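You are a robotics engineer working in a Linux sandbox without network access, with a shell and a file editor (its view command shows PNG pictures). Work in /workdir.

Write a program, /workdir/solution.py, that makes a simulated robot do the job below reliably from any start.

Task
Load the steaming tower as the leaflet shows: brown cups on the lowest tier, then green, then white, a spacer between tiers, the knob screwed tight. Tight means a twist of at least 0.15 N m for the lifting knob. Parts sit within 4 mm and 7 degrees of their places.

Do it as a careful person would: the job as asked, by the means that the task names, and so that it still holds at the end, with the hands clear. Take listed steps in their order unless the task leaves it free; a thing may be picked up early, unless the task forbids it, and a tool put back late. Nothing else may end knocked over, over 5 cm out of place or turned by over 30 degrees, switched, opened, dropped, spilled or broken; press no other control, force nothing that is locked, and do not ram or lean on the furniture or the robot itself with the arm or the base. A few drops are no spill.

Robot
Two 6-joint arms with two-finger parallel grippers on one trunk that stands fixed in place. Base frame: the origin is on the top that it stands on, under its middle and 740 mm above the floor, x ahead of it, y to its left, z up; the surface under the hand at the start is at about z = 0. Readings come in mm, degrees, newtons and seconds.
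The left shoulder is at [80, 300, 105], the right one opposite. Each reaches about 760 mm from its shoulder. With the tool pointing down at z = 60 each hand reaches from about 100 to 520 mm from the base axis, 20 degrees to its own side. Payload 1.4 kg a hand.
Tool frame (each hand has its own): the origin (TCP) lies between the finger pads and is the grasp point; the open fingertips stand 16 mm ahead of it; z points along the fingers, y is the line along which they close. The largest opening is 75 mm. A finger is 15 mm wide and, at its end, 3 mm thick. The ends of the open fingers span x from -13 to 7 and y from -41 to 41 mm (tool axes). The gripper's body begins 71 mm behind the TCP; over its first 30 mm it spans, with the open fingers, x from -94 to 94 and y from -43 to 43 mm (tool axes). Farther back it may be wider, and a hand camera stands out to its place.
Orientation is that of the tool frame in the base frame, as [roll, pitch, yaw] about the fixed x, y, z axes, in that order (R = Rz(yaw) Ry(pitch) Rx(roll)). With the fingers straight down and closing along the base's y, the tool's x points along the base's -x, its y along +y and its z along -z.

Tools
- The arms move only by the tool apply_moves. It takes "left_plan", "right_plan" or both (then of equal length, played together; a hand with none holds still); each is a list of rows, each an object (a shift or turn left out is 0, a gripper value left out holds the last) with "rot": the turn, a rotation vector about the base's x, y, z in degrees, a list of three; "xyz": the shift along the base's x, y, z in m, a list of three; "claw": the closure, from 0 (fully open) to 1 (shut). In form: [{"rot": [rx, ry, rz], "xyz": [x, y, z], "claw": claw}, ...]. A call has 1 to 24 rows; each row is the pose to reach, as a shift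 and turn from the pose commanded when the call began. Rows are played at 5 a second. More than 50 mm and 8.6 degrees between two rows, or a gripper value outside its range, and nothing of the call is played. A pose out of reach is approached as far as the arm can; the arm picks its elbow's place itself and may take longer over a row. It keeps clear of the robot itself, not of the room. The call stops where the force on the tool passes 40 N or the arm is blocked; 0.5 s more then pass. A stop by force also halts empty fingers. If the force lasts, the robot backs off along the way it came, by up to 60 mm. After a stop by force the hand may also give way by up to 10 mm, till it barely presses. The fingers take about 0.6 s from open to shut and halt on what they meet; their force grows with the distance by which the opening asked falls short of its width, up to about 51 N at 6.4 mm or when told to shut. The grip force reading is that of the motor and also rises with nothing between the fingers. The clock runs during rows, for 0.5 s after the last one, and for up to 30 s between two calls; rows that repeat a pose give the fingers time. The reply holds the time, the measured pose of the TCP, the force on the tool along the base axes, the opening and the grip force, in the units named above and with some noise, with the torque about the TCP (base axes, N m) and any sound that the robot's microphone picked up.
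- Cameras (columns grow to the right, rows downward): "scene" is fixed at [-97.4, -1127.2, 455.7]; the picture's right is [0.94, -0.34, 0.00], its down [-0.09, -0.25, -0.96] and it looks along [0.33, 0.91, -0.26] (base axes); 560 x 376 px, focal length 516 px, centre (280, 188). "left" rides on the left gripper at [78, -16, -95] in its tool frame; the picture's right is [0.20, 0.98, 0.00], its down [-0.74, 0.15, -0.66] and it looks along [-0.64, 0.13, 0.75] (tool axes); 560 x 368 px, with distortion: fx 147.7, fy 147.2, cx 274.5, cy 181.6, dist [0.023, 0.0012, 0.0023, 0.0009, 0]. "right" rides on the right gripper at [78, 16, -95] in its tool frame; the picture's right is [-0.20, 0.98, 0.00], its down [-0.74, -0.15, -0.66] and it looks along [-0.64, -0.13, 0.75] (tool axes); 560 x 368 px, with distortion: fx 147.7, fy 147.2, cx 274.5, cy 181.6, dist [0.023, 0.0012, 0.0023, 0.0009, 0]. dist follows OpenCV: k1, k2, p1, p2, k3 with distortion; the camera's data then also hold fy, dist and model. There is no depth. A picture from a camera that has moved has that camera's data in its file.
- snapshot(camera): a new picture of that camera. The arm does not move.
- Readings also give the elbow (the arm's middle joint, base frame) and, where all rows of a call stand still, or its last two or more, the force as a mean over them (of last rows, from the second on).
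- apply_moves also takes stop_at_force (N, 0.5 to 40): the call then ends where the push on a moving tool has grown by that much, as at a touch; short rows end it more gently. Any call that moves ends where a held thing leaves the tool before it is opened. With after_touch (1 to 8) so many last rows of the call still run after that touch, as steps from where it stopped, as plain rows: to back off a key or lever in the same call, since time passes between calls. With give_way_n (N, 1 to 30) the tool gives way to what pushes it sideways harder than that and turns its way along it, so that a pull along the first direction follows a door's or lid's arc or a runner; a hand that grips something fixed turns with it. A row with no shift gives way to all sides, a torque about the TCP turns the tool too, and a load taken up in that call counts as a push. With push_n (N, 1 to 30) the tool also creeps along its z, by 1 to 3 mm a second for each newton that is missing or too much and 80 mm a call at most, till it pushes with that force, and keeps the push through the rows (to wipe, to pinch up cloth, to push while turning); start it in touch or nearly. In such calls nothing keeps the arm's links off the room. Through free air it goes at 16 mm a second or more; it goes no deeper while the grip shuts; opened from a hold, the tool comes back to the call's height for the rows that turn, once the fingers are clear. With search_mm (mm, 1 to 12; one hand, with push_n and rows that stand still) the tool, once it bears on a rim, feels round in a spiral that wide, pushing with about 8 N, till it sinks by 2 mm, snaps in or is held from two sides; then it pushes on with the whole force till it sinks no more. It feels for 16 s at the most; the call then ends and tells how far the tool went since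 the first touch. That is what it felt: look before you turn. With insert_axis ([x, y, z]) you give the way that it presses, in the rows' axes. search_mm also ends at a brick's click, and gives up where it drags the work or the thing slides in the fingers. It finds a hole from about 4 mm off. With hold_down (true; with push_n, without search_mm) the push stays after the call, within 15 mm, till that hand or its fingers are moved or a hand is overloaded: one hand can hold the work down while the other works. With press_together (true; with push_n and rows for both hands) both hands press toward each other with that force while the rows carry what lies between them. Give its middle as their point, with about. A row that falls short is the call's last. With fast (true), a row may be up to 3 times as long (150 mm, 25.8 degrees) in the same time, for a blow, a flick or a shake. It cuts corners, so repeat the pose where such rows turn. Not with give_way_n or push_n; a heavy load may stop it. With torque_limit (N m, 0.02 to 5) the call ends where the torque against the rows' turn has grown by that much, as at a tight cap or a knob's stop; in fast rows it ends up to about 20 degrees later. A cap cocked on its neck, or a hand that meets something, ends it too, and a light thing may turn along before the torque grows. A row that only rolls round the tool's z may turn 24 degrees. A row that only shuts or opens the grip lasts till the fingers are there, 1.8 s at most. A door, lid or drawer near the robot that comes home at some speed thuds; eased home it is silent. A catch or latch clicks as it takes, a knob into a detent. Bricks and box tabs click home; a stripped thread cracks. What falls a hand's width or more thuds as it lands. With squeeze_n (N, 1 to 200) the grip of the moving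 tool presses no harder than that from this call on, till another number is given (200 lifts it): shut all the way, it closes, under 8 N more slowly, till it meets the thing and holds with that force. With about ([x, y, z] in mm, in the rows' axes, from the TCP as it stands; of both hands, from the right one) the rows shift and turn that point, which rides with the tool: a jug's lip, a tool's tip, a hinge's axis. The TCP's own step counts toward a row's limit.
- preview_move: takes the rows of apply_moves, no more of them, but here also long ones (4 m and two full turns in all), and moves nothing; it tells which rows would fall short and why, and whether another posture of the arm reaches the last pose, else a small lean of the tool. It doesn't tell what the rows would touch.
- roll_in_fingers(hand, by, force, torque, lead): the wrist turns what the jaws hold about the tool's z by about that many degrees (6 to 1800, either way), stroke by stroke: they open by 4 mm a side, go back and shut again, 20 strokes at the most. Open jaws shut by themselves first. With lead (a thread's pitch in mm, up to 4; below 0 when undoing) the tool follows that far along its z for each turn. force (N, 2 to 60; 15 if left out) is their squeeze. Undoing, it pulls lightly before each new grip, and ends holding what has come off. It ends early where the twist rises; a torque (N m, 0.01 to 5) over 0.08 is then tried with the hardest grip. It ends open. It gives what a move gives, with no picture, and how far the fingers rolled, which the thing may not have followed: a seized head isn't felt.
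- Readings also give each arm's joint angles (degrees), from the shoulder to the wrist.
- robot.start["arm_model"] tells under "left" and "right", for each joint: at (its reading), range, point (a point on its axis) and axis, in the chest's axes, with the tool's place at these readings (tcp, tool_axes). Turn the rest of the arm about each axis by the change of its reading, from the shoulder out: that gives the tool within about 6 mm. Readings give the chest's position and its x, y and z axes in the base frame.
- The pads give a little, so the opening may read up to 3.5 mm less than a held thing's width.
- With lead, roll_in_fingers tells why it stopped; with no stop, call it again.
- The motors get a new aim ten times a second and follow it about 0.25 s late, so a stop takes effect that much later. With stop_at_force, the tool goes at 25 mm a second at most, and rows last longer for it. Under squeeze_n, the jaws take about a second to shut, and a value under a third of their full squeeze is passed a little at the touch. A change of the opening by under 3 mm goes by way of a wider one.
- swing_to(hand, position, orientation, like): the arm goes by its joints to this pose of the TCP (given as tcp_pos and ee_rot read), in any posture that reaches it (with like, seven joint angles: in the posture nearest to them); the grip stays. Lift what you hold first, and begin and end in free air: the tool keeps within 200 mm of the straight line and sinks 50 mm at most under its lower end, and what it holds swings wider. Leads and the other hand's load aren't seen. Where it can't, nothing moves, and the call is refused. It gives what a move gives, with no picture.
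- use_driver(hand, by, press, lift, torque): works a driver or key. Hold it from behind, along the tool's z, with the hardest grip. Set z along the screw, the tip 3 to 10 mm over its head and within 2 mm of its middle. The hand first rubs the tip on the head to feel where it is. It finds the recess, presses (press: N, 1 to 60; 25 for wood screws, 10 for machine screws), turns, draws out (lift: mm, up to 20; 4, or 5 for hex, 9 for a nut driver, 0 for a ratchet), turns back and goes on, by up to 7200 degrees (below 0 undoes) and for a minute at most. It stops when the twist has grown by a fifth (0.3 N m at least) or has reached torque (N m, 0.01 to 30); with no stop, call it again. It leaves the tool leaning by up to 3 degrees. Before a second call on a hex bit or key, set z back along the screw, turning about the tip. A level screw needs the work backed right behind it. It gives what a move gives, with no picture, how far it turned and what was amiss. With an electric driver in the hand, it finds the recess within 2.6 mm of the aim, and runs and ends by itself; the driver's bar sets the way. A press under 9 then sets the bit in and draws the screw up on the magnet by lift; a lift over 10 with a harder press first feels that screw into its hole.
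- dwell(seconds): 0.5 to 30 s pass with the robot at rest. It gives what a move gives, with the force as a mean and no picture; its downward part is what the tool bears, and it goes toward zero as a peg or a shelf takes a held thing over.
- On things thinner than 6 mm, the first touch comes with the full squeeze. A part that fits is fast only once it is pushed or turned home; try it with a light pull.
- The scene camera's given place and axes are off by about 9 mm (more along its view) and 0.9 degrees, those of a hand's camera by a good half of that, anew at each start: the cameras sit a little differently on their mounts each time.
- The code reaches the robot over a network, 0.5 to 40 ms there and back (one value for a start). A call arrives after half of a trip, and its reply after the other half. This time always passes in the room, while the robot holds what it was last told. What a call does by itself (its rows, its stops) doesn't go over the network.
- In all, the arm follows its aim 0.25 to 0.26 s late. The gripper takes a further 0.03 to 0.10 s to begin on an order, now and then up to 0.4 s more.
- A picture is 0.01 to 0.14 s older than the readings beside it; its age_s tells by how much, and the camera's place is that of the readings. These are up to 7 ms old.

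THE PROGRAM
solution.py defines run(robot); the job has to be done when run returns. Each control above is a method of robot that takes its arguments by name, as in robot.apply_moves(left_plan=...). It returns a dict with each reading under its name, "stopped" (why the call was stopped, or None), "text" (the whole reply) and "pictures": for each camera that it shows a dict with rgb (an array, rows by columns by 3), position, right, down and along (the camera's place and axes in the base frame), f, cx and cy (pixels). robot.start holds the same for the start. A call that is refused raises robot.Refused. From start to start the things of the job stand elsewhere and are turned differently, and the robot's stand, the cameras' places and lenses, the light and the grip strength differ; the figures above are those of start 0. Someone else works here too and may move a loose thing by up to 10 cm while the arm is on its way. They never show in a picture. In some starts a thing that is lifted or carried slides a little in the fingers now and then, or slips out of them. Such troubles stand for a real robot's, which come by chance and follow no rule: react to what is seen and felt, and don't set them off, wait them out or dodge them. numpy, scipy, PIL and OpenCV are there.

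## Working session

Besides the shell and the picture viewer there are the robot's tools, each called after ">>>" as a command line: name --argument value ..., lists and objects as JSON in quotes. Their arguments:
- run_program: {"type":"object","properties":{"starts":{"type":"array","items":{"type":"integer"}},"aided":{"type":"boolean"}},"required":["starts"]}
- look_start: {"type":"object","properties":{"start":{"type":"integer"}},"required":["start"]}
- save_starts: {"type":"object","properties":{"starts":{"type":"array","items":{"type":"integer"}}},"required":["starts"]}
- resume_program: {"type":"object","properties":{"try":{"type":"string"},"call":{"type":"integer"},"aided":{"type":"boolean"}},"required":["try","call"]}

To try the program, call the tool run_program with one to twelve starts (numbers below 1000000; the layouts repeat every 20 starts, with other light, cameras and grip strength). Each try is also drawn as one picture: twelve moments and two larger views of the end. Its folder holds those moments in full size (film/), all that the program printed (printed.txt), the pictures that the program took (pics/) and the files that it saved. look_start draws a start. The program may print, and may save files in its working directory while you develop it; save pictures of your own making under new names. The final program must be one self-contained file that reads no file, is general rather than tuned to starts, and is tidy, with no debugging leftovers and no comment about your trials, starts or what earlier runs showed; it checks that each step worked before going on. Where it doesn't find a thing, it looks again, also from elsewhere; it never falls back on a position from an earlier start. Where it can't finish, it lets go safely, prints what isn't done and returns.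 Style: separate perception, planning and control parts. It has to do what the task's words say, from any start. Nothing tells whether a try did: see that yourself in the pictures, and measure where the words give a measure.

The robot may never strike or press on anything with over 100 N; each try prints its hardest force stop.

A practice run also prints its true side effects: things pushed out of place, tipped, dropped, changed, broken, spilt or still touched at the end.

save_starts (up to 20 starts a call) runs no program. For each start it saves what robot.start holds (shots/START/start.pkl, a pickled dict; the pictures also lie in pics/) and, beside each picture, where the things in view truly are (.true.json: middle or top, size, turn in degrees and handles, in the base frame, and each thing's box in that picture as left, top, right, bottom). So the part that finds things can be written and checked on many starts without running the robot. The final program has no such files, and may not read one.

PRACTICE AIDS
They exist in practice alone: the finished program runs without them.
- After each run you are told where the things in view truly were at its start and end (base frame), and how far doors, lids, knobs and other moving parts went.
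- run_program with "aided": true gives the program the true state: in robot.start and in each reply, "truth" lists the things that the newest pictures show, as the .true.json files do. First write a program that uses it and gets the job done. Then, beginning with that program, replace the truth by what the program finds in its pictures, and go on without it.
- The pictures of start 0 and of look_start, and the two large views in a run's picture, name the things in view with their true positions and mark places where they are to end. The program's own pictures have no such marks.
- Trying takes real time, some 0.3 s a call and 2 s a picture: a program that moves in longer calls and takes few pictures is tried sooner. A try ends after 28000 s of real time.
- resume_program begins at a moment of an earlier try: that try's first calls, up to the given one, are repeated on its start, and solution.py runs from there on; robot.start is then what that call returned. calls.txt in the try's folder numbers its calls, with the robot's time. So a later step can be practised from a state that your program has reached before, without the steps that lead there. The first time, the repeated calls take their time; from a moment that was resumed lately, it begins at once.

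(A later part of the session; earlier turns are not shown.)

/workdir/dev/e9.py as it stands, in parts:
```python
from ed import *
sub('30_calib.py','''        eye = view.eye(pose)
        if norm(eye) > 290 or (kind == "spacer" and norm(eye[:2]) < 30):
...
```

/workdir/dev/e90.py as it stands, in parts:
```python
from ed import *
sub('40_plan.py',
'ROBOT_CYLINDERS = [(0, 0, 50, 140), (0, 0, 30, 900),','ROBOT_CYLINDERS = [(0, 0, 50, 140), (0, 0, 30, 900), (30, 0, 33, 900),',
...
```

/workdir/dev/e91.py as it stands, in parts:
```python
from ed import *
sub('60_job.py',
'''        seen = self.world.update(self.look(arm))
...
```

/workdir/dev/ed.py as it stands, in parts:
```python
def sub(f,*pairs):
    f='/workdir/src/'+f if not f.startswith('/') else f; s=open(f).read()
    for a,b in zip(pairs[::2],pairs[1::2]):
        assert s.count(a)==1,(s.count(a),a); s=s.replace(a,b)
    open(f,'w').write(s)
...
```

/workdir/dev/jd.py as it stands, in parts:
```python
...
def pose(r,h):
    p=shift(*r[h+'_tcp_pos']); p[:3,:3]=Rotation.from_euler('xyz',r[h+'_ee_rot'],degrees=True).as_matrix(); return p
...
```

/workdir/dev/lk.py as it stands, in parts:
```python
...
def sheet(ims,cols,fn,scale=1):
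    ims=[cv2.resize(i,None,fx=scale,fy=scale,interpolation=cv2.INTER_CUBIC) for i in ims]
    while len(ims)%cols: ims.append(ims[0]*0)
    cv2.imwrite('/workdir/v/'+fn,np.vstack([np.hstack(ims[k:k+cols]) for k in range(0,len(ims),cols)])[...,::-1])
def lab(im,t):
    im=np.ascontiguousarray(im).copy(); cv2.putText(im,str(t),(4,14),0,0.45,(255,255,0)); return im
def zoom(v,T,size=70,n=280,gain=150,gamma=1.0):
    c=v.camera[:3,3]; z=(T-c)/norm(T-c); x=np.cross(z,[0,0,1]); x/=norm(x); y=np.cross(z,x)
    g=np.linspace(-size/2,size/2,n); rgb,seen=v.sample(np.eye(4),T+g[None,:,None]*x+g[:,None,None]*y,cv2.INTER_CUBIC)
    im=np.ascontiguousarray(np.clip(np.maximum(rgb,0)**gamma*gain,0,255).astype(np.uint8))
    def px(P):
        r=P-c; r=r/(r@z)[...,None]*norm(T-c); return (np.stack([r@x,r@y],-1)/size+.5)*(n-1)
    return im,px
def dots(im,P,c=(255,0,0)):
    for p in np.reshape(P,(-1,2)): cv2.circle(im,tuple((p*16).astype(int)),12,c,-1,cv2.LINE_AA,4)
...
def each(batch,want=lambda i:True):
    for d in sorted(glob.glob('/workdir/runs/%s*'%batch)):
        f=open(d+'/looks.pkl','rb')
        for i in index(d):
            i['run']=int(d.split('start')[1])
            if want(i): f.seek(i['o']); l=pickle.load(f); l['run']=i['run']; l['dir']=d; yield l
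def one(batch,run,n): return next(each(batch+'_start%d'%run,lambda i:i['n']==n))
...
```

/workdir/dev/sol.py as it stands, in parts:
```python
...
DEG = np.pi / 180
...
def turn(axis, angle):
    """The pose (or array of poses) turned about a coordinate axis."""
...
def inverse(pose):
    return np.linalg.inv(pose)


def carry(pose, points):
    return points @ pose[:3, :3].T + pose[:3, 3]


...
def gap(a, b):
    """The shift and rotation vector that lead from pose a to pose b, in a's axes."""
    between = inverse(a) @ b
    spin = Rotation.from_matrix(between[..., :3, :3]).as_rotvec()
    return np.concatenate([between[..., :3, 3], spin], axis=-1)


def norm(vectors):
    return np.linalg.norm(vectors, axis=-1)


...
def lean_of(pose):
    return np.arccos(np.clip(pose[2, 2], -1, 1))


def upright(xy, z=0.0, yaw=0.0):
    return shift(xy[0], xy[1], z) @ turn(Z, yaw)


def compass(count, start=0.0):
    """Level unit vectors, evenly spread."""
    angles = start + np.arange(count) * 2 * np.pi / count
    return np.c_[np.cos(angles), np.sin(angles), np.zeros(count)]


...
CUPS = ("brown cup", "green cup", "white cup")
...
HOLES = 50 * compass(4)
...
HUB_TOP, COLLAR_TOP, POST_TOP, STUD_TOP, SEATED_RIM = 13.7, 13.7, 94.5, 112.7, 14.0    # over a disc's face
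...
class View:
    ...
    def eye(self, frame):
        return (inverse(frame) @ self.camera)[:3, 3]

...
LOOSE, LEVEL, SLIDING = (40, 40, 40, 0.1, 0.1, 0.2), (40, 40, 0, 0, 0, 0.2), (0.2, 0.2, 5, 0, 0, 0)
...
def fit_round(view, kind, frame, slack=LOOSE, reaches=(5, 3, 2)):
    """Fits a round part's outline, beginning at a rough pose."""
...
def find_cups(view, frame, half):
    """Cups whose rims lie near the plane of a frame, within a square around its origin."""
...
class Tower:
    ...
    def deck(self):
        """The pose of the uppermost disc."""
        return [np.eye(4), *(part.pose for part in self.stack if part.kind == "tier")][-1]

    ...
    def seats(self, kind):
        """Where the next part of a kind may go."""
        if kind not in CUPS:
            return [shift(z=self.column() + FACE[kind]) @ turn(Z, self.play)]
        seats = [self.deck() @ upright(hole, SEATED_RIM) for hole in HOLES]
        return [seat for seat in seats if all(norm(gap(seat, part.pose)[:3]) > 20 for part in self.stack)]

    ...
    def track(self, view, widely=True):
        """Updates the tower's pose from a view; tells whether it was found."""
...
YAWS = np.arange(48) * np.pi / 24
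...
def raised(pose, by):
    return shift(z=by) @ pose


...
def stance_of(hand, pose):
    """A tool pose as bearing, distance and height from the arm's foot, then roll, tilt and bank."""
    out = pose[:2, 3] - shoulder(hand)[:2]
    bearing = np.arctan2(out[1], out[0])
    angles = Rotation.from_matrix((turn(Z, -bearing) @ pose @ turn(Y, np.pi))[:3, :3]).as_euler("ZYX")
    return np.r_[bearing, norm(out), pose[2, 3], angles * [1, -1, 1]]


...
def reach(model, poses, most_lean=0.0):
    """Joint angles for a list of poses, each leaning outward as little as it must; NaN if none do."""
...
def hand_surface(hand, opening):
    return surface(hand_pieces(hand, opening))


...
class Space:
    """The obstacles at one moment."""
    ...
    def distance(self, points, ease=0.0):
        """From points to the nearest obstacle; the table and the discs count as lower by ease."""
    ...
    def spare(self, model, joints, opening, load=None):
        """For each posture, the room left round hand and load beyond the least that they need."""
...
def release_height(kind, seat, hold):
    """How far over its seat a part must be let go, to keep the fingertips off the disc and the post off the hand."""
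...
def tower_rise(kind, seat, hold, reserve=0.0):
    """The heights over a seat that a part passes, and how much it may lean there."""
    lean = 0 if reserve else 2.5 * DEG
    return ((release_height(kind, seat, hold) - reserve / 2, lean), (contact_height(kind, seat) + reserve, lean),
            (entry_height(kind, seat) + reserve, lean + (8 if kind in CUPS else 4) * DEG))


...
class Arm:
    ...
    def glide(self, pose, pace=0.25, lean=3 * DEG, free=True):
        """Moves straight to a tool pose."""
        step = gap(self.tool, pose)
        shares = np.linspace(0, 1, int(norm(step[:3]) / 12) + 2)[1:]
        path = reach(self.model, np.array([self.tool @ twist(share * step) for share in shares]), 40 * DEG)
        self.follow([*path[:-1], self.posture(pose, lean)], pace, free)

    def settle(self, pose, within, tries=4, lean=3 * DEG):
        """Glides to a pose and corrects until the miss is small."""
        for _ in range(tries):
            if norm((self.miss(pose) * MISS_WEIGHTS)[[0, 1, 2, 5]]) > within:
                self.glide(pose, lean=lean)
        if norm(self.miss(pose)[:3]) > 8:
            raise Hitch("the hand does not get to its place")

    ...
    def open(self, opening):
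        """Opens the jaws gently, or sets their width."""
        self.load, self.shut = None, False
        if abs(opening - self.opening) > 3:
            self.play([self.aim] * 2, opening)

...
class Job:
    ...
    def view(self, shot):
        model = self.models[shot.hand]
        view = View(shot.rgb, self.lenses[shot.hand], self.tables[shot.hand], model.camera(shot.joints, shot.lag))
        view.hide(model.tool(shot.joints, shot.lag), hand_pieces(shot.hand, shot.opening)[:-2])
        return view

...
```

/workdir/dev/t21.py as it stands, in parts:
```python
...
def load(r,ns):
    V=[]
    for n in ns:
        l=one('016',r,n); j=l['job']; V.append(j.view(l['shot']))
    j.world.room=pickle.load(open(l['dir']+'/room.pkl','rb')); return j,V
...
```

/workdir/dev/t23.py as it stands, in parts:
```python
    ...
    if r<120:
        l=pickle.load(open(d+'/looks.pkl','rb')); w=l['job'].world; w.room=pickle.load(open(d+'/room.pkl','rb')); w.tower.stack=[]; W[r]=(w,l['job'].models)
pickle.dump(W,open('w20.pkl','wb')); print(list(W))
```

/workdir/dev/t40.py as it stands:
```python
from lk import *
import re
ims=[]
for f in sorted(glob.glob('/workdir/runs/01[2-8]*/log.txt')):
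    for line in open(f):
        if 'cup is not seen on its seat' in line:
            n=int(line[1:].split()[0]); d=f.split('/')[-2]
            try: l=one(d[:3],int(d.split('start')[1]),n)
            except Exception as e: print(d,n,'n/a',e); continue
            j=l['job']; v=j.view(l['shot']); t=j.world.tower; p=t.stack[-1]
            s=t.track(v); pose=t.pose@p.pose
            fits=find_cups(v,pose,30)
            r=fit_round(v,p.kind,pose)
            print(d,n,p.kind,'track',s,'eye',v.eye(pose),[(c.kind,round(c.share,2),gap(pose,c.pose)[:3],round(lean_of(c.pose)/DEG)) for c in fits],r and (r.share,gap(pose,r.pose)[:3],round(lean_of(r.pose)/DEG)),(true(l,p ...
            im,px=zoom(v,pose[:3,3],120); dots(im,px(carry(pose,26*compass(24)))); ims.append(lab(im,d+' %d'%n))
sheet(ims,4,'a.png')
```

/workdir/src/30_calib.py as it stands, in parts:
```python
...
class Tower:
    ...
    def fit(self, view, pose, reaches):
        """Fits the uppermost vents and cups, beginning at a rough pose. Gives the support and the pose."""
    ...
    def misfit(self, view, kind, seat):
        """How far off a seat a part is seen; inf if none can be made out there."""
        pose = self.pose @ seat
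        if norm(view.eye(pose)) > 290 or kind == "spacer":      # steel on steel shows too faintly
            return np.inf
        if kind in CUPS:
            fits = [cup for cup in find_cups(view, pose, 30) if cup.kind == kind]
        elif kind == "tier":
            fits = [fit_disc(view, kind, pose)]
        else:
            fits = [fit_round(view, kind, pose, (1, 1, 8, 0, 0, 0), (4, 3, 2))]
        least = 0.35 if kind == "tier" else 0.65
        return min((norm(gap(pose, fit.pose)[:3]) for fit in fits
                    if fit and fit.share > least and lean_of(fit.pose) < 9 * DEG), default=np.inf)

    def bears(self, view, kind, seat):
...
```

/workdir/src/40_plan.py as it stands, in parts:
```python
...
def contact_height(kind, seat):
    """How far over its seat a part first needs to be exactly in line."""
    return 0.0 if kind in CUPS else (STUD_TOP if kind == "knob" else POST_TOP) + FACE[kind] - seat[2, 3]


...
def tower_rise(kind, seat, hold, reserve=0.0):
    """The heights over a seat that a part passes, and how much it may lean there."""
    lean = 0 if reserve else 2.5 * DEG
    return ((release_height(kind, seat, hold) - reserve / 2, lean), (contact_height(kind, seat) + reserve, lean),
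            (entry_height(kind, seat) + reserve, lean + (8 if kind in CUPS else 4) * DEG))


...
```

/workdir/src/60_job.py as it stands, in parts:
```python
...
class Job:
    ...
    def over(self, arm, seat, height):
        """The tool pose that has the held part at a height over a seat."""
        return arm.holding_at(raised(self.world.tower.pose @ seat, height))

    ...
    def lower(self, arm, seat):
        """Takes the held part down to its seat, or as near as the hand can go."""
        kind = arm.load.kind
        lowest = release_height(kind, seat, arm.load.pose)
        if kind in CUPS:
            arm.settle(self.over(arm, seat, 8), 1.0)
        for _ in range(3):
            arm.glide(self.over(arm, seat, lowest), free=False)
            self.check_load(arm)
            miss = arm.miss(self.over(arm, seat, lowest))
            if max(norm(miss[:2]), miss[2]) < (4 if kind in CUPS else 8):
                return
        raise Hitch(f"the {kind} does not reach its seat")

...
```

```bash
cd /workdir/dev; cat > t44.py <<'EOF'
from lk import *
ims=[]
for run,n in ((217,145),(217,151),(218,73),(218,79)):
    l=one('019',run,n); j=l['job']; a=j.arms[l['shot'].hand]; ims.append(lab(l['shot'].rgb,'%d %d'%(run,n)))
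    T=a.tool; tw=j.world.tower.pose
    print(run,n,a.hand,stance_of(a.hand,T)/[DEG,1,1,DEG,DEG,DEG],a.joints/DEG,'post top in tool',carry(inverse(T)@tw,np.array([[0,0,STUD_TOP],[0,0,POST_TOP]])).ravel())
    print([(t['name'][:5],t['centre'],t['tilt']) for t in l['truth'] if norm(np.subtract(t['centre'],tw[:3,3])[:2])<90],tw[:3,3],(T@a.load.pose)[:3,3])
    j.world.room=pickle.load(open(l['dir']+'/room.pkl','rb')); S=Space(j.world)
    for o in (52,64): print(o,S.spare(a.model,reach(a.model,np.array([raised(T,d) for d in (0,-5,-10)])),o))
sheet(ims,2,'a.png')
for run,n in ((210,286),(212,261)):
    l=one('019',run,n); j=l['job']; a=j.arms[l['shot'].hand]; j.world.room=pickle.load(open(l['dir']+'/room.pkl','rb')); S=Space(j.world); t=j.world.tower
    for seat in t.seats(a.load.kind):
        tools=t.pose@seat@turn(Z,YAWS)@inverse(a.load.pose); print(run,seat[:3,3],tower_rise(a.load.kind,seat,a.load.pose))
        sp=np.array([S.spare(a.model,reach(a.model,raised(tools,by),lean),64) for by,lean in tower_rise(a.load.kind,seat,a.load.pose)])
        k=sp.min(0).argmax(); print(sp[:,k])
        loc=hand_surface(a.hand,64); P=carry(raised(tools[k],release_height(a.load.kind,seat,a.load.pose)),loc); d=S.distance(P,np.maximum(16 - 0.4 * norm(loc - [0, 0, 16]), 0))-2-.035*norm(loc); print(loc[d.argmin()],carry(inverse(t.pose),P[d.argmin()]))
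EOF
python t44.py; grep "PLAN" ../runs/019_start217/log.txt | head -6;  grep "PLAN" ../runs/019_start218/log.txt | head -3
```

```text
217 145 right [ 51.45 325.69  80.97  68.22   0.3    0.08] [ 58.83  14.61  97.78  64.4   -3.01 -60.24] post top in tool [ 26.67 -42.03 -51.22  26.76 -42.05 -33.02]
[('tower', [313.0, -50.0, 66.0], 0), ('bean ', [312.0, -100.0, 20.0], 0), ('bean ', [313.0, -1.0, 20.0], 0), ('bean ', [262.0, -46.0, 63.0], 0), ('bean ', [362.0, -50.0, 20.0], 0)] [312.87 -47.84  19.3 ] [262.67 -44.57  74.78]
52 [8.59 8.59 8.31]
64 [8.6 8.6 8.6]
217 151 right [ 51.08 318.21  48.16  68.61  -0.6    1.8 ] [ 58.63  16.24 103.54  58.99  -3.2  -60.45] post top in tool [ 23.62 -45.22 -85.06  23.43 -45.79 -66.87]
[('tower', [313.0, -50.0, 66.0], 0), ('bean ', [312.0, -100.0, 20.0], 0), ('bean ', [314.0, -1.0, 20.0], 0), ('bean ', [258.0, -54.0, 31.0], 3), ('bean ', [362.0, -50.0, 20.0], 0)] [312.74 -48.46  19.3 ] [259.48 -51.94  42.12]
52 [4.78 4.78 4.32]
64 [4.94 4.94 1.59]
218 73 right [ 37.26 403.51  76.25  -2.68  -0.66   0.27] [37.32 40.91 59.54 78.23 -1.08  1.02] post top in tool [ 36.98  27.35 -55.19  36.77  27.26 -36.99]
[('tower', [337.0, -54.0, 66.0], 0), ('bean ', [383.0, -55.0, 59.0], 0)] [335.87 -54.03  19.3 ] [382.4  -54.89  71.53]
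52 [18.86 18.86 16.09]
64 [19.1  18.78 16.29]
218 79 right [ 36.77 403.35  45.38  -2.42  -0.72   0.59] [36.72 40.98 66.46 71.24 -1.28  0.72] post top in tool [ 37.49  30.83 -85.85  37.26  30.65 -67.65]
[('tower', [337.0, -54.0, 66.0], 0), ('bean ', [382.0, -59.0, 29.0], 10)] [336.14 -54.38  19.3 ] [384.39 -57.87  40.62]
52 [11.57  7.07  2.07]
64 [ 9.47  4.47 -0.53]
210 [-50.   0.  57.] ((np.float64(0.7262129829721733), 0.04363323129985824), (0.0, 0.04363323129985824), (32.0, 0.1832595714594046))
[ 0.85  0.12 18.08]
[-5. 32. 16.] [-56.15 -31.19  44.07]
212 [50.  0. 57.] ((np.float64(1.1521522822691015), 0.04363323129985824), (0.0, 0.04363323129985824), (32.0, 0.1832595714594046))
[ 0.79 -0.36  8.94]
[  5. -32.  16.] [18.83 -9.97 44.01]
212 [ 0. 50. 57.] ((np.float64(1.1521522822691015), 0.04363323129985824), (0.0, 0.04363323129985824), (32.0, 0.1832595714594046))
[ 0.79 -0.36  7.23]
[  5. -32.  16.] [-26.88  68.66  44.01]
212 [-50.   0.  57.] ((np.float64(1.1521522822691015), 0.04363323129985824), (0.0, 0.04363323129985824), (32.0, 0.1832595714594046))
[ 0.79 -0.36 25.62]
[  5. -32.  16.] [-55.81  32.21  44.01]
212 [ -0. -50.  57.] ((np.float64(1.1521522822691015), 0.04363323129985824), (0.0, 0.04363323129985824), (32.0, 0.1832595714594046))
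[ 0.79 -0.36  8.94]
[  5. -32.  16.] [ -9.97 -18.83  44.01]
[58 83] PLAN brown cup right cost 10 [156.5 -82.3] tilt 0 seat [ 0. 50. 14.] spot None
[83 134] PLAN brown cup right cost 10 [ 417.8 -281.2] tilt 0 seat [50.  0. 14.] spot None
[105 162] PLAN brown cup right cost 11 [ 335.7 -367. ] tilt 0 seat [ -0. -50.  14.] spot None
[129 191] PLAN brown cup right cost 12 [ 499.6 -280. ] tilt 0 seat [-50.   0.  14.] spot None
[166 251] PLAN brown cup right cost 11 [ 459.9 -280.4] tilt 0 seat [-50.   0.  14.] spot None
[188 279] PLAN spacer right cost 10 [198.  119.4] tilt 15 seat [ 0.   0.  39.7] spot None
[58 84] PLAN brown cup right cost 10 [ 418.7 -281.9] tilt 0 seat [50.  0. 14.] spot None
[94 150] PLAN brown cup right cost 11 [ 335.2 -378. ] tilt 0 seat [ -0. -50.  14.] spot None
[117 177] PLAN brown cup right cost 11 [ 169.6 -174.8] tilt 0 seat [-50.   0.  14.] spot None
```

View /workdir/v/a.png

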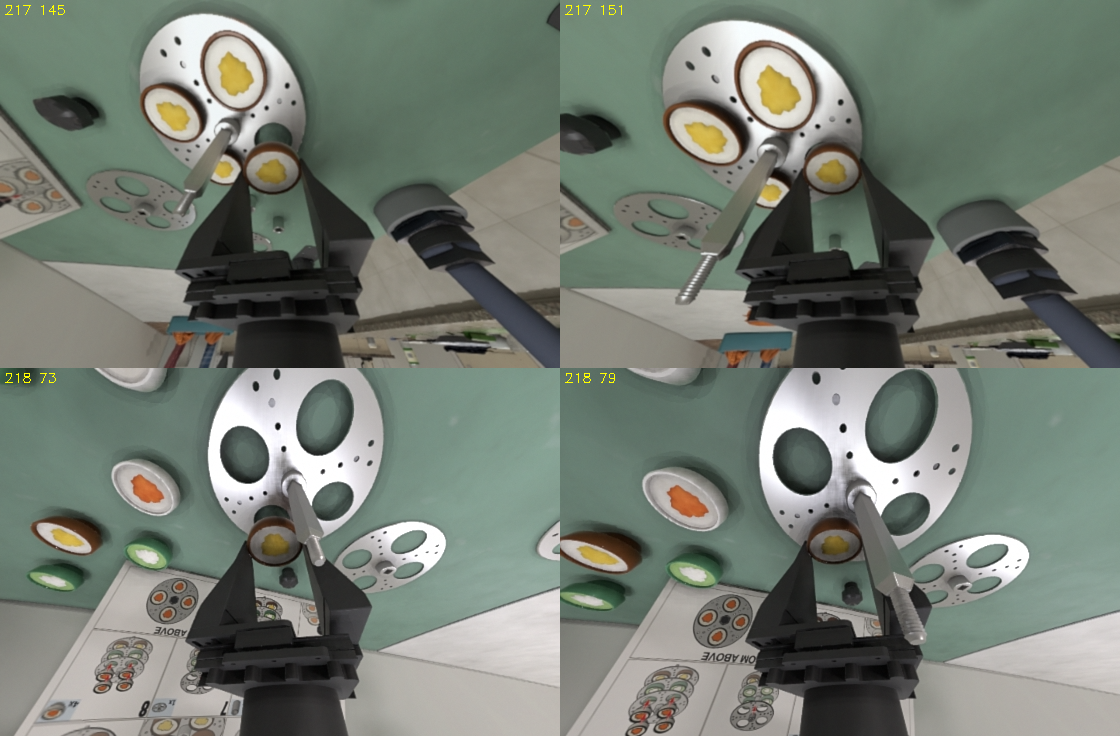

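```bash
cd /workdir/dev; sed -i 's/01\[2-8\]/019/' t40.py; python t40.py; cat > t45.py <<'EOF'
from lk import *
ims=[]
for l in each('019_start215',lambda i:448<=i['n']<=466 or 536<i['n']<=552):
    j=l['job']; v=j.view(l['shot']); t=j.world.tower; s=t.track(v)
    seat=t.deck()@upright(HOLES[0],SEATED_RIM); seat=min([t.deck()@upright(h,SEATED_RIM) for h in HOLES],key=lambda s:norm(s[:2,3]-[50,0])); pose=t.pose@seat
    r=fit_round(v,'white cup',pose); r2=fit_round(v,'white cup',pose,LEVEL)
    print(l['n'],l['shot'].hand,'track',s,'eye',v.eye(pose),[(round(c.share,2),gap(pose,c.pose)[:3],round(lean_of(c.pose)/DEG)) for c in find_cups(v,pose,30)],r2 and (r2.share,gap(pose,r2.pose)[:3]))
    im,px=zoom(v,pose[:3,3],120); dots(im,px(carry(pose,26*compass(24)))); ims.append(lab(im,l['n']))
sheet(ims,5,'b.png')
EOF
python t45.py
```

```text
019_start209 406 white cup track 27 eye [-72.51  22.35 131.5 ] [('white cup', np.float64(1.0), array([ 2.38, -0.84, -4.68]), 3)] (np.float64(1.0), array([ 2.38, -0.84, -4.68]), 3) [351.0, 139.0, 104.0] [349.44 140.57 119.3 ]
019_start212 138 brown cup track 57 eye [ 10.73  75.86 147.31] [('brown cup', np.float64(0.79), array([0.1 , 2.17, 5.78]), 4)] (np.float64(0.7916666666666666), array([0.1 , 2.17, 5.78]), 4) [263.0, 150.0, 20.0] [265.95 150.84  33.3 ]
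019_start213 412 white cup track 31 eye [-69.93 -61.96 133.36] [('white cup', np.float64(1.0), array([ 1.91,  1.84, -4.79]), 2)] (np.float64(1.0), array([ 1.91,  1.84, -4.79]), 2) None [288.8   46.17 119.3 ]
019_start213 443 white cup track 26 eye [-71.97 -53.6  139.47] [('white cup', np.float64(0.98), array([ 2.61,  1.28, -7.43]), 2)] (np.float64(1.0), array([ 2.32,  0.89, -6.62]), 1) [234.0, 93.0, 106.0] [236.45  94.29 119.3 ]
019_start215 414 white cup track 35 eye [-61.81  55.6  135.47] [('white cup', np.float64(1.0), array([ 1.36, -0.12, -6.6 ]), 7)] (np.float64(1.0), array([ 1.37, -0.41, -6.97]), 5) [312.0, -101.0, 103.0] [ 310.21 -103.77  119.3 ]
019_start215 448 white cup track 29 eye [-91.65  17.06 124.26] [('white cup', np.float64(1.0), array([ 1.9 ,  1.14, -6.53]), 7)] (np.float64(1.0), array([ 2.75,  0.95, -7.79]), 5) None [ 361.61 -153.37  119.3 ]
448 right track 29 eye [-91.2  -19.32 124.26] [(np.float64(1.0), array([ 0.9 ,  1.75, -6.08]), 7)] (np.float64(1.0), array([-3.35,  0.46, -0.  ]))
450 right track 32 eye [-90.4  -18.87 139.48] [(np.float64(1.0), array([ 0.64,  1.48, -6.14]), 7)] (np.float64(1.0), array([-3.23,  0.44, -0.  ]))
452 right track 32 eye [-19.44  60.09 154.79] [(np.float64(1.0), array([-0.23,  1.01, -5.09]), 3)] (np.float64(1.0), array([-0.93,  2.88, -0.  ]))
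454 right track 35 eye [-105.91   -0.62  150.95] [(np.float64(1.0), array([ 1.13,  1.07, -6.15]), 6)] (np.float64(1.0), array([-3.04,  1.07, -0.  ]))
456 right track 30 eye [ -3.39 -47.51 151.41] [(np.float64(1.0), array([-0.28,  1.34, -4.73]), 4)] (np.float64(1.0), array([-0.5, -0.2, -0. ]))
458 right track 30 eye [ -3.47 -47.07 151.8 ] [(np.float64(1.0), array([-0.18,  1.52, -5.4 ]), 4)] (np.float64(1.0), array([-0.39, -0.14, -0.  ]))
461 right track 28 eye [  3.2  151.97 158.9 ] [(np.float64(0.73), array([ -2.09, -21.16, -28.68]), 17)] (np.float64(0.6875), array([ 0.08,  4.32, -0.  ]))
463 right track 17 eye [ 11.12 -73.03 110.1 ] [(np.float64(1.0), array([ 0.02, -0.49, -1.23]), 7)] (np.float64(1.0), array([ 0.02, -1.43, -0.  ]))
465 right track 0 eye [113.99  25.38  80.53] [(np.float64(0.73), array([-3.15,  2.22, -7.12]), 10)] (np.float64(0.6875), array([ 5.22,  3.22, -0.  ]))
538 left track 0 eye [-72.38 566.41 151.3 ] [] None
540 left track 0 eye [-46.94 411.47 150.36] [] None
542 left track 0 eye [-113.2   268.55  149.98] [(np.float64(1.0), array([-2.34,  7.45, -1.43]), 6)] (np.float64(0.9791666666666666), array([-3.68,  9.91, -0.  ]))
546 right track 16 eye [ 21.6  136.48 111.02] [(np.float64(1.0), array([ 0.47,  4.39, -2.16]), 7)] (np.float64(0.9583333333333334), array([ 0.67,  7.01, -0.  ]))
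548 right track 0 eye [-14.65  82.17  89.11] [] None
550 right track 0 eye [48.29 74.06 46.52] [] None
```

View /workdir/v/a.png

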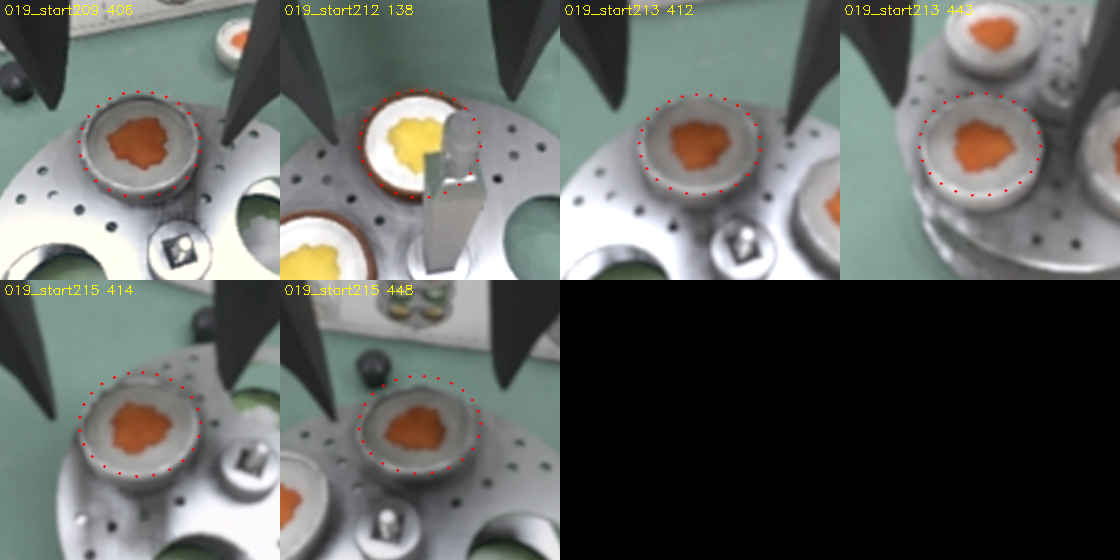

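View /workdir/v/b.png

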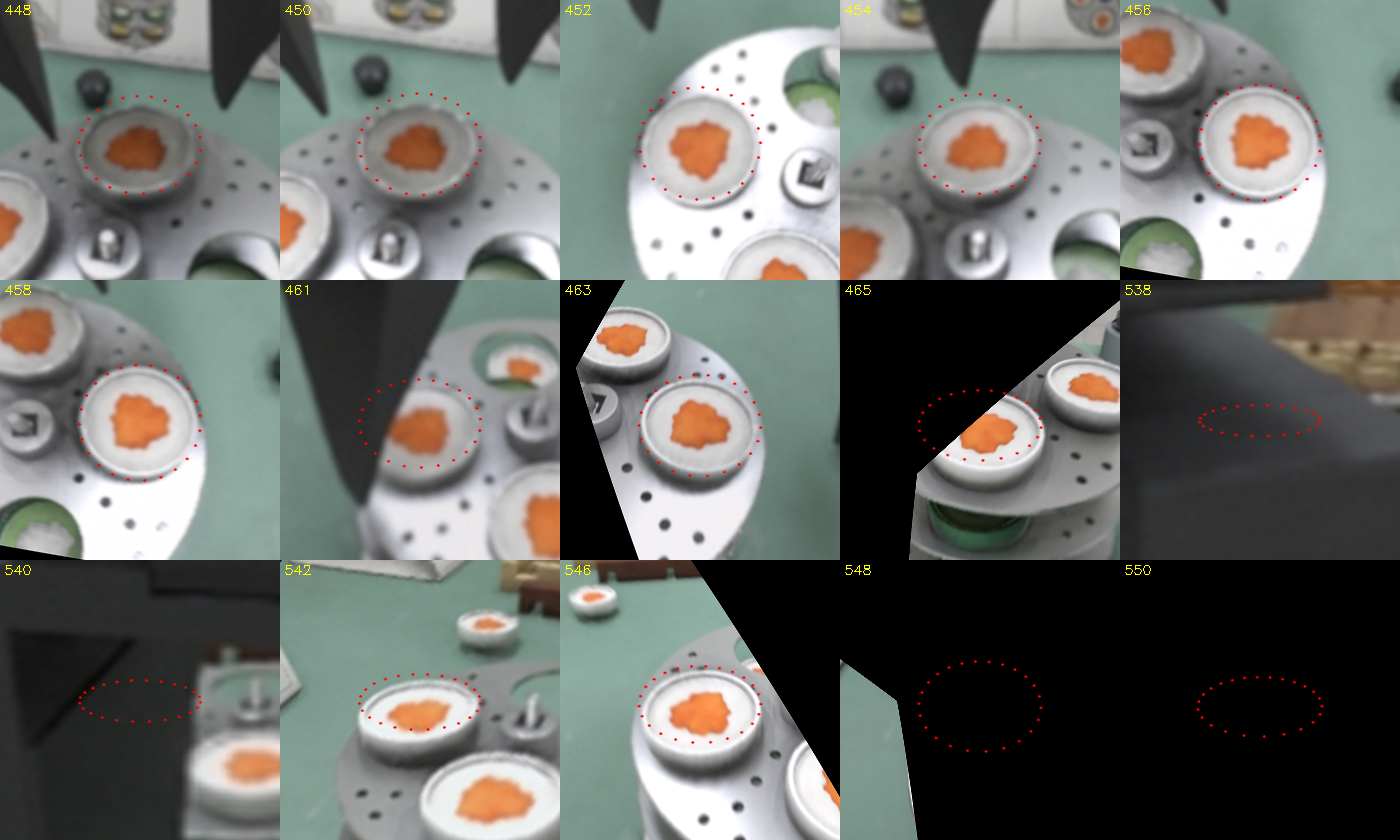

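```bash
cd /workdir/dev; cat > e92.py <<'EOF'
from ed import *
sub('30_calib.py',
'''        least = 0.35 if kind == "tier" else 0.65
        return min((norm(gap(pose, fit.pose)[:3]) for fit in fits
                    if fit and fit.share > least and lean_of(fit.pose) < 9 * DEG), default=np.inf)
''','''        least, steepest = (0.35, 9 * DEG) if kind == "tier" else (0.65, 12 * DEG)
        offsets = [gap(pose, fit.pose)[:3] for fit in fits if fit and fit.share > least and lean_of(fit.pose) < steepest]
        # A cup's distance is seen less exactly than its direction, and it cannot lie under its seat.
        sight, doubt = -view.eye(pose) / norm(view.eye(pose)), (-3, 12) if kind in CUPS else (0, 0)
        return min((norm(offset - sight * np.clip(offset @ sight, *doubt)) for offset in offsets), default=np.inf)
''')
sub('40_plan.py',
'''    lean = 0 if reserve else 2.5 * DEG
    return ((release_height(kind, seat, hold) - reserve / 2, lean), (contact_height(kind, seat) + reserve, lean),
''','''    lean, lowest = 0 if reserve else 2.5 * DEG, release_height(kind, seat, hold)
    return ((lowest - reserve / 2, lean), (max(contact_height(kind, seat), lowest) + reserve, lean),
''')
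sub('60_job.py',
'''        if kind in CUPS:
            arm.settle(self.over(arm, seat, 8), 1.0)
        for _ in range(3):
            arm.glide(''','''        for _ in range(3):
            if kind in CUPS:
                arm.settle(self.over(arm, seat, 20), 1.5, tries=3)
                arm.settle(self.over(arm, seat, 8), 1.0, tries=3)
            arm.glide(''')
EOF
python e92.py && python build.py; cat > t46.py <<'EOF'
from lk import *
import sys
out=collections.defaultdict(list)
for b in sys.argv[1:]:
  for l in each(b,lambda i:i['tag'].endswith('/place')):
    j=l['job']; v=j.view(l['shot']); t=j.world.tower; p=t.stack[-1]
    if p.kind=='spacer': continue
    t.track(v); m=t.misfit(v,p.kind,p.pose); out[p.kind].append(m)
    if m>4: print(b,l['run'],l['n'],p.kind,round(m,1))
for k,v in out.items(): print(k,len(v),np.percentile(np.minimum(v,99),[50,90,97,100]))
EOF
(timeout 550 python t46.py 019 > /tmp/a.txt 2>&1 &  timeout 550 python t46.py 018 016 015 014 > /tmp/b.txt 2>&1; wait); cat /tmp/a.txt /tmp/b.txt
```

```text
brown cup 44 [0.67 1.26 1.46 3.22]
tier 22 [0.53 0.93 1.35 1.66]
green cup 44 [0.64 1.47 1.83 2.11]
white cup 44 [1.16 2.19 2.64 2.98]
016 155 78 brown cup inf
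016 155 1310 tier inf
brown cup 35 [ 0.76  1.2   1.42 99.  ]
tier 13 [ 0.8   1.66 63.97 99.  ]
green cup 32 [0.67 1.38 1.94 2.02]
white cup 16 [1.21 2.38 2.87 3.18]
```

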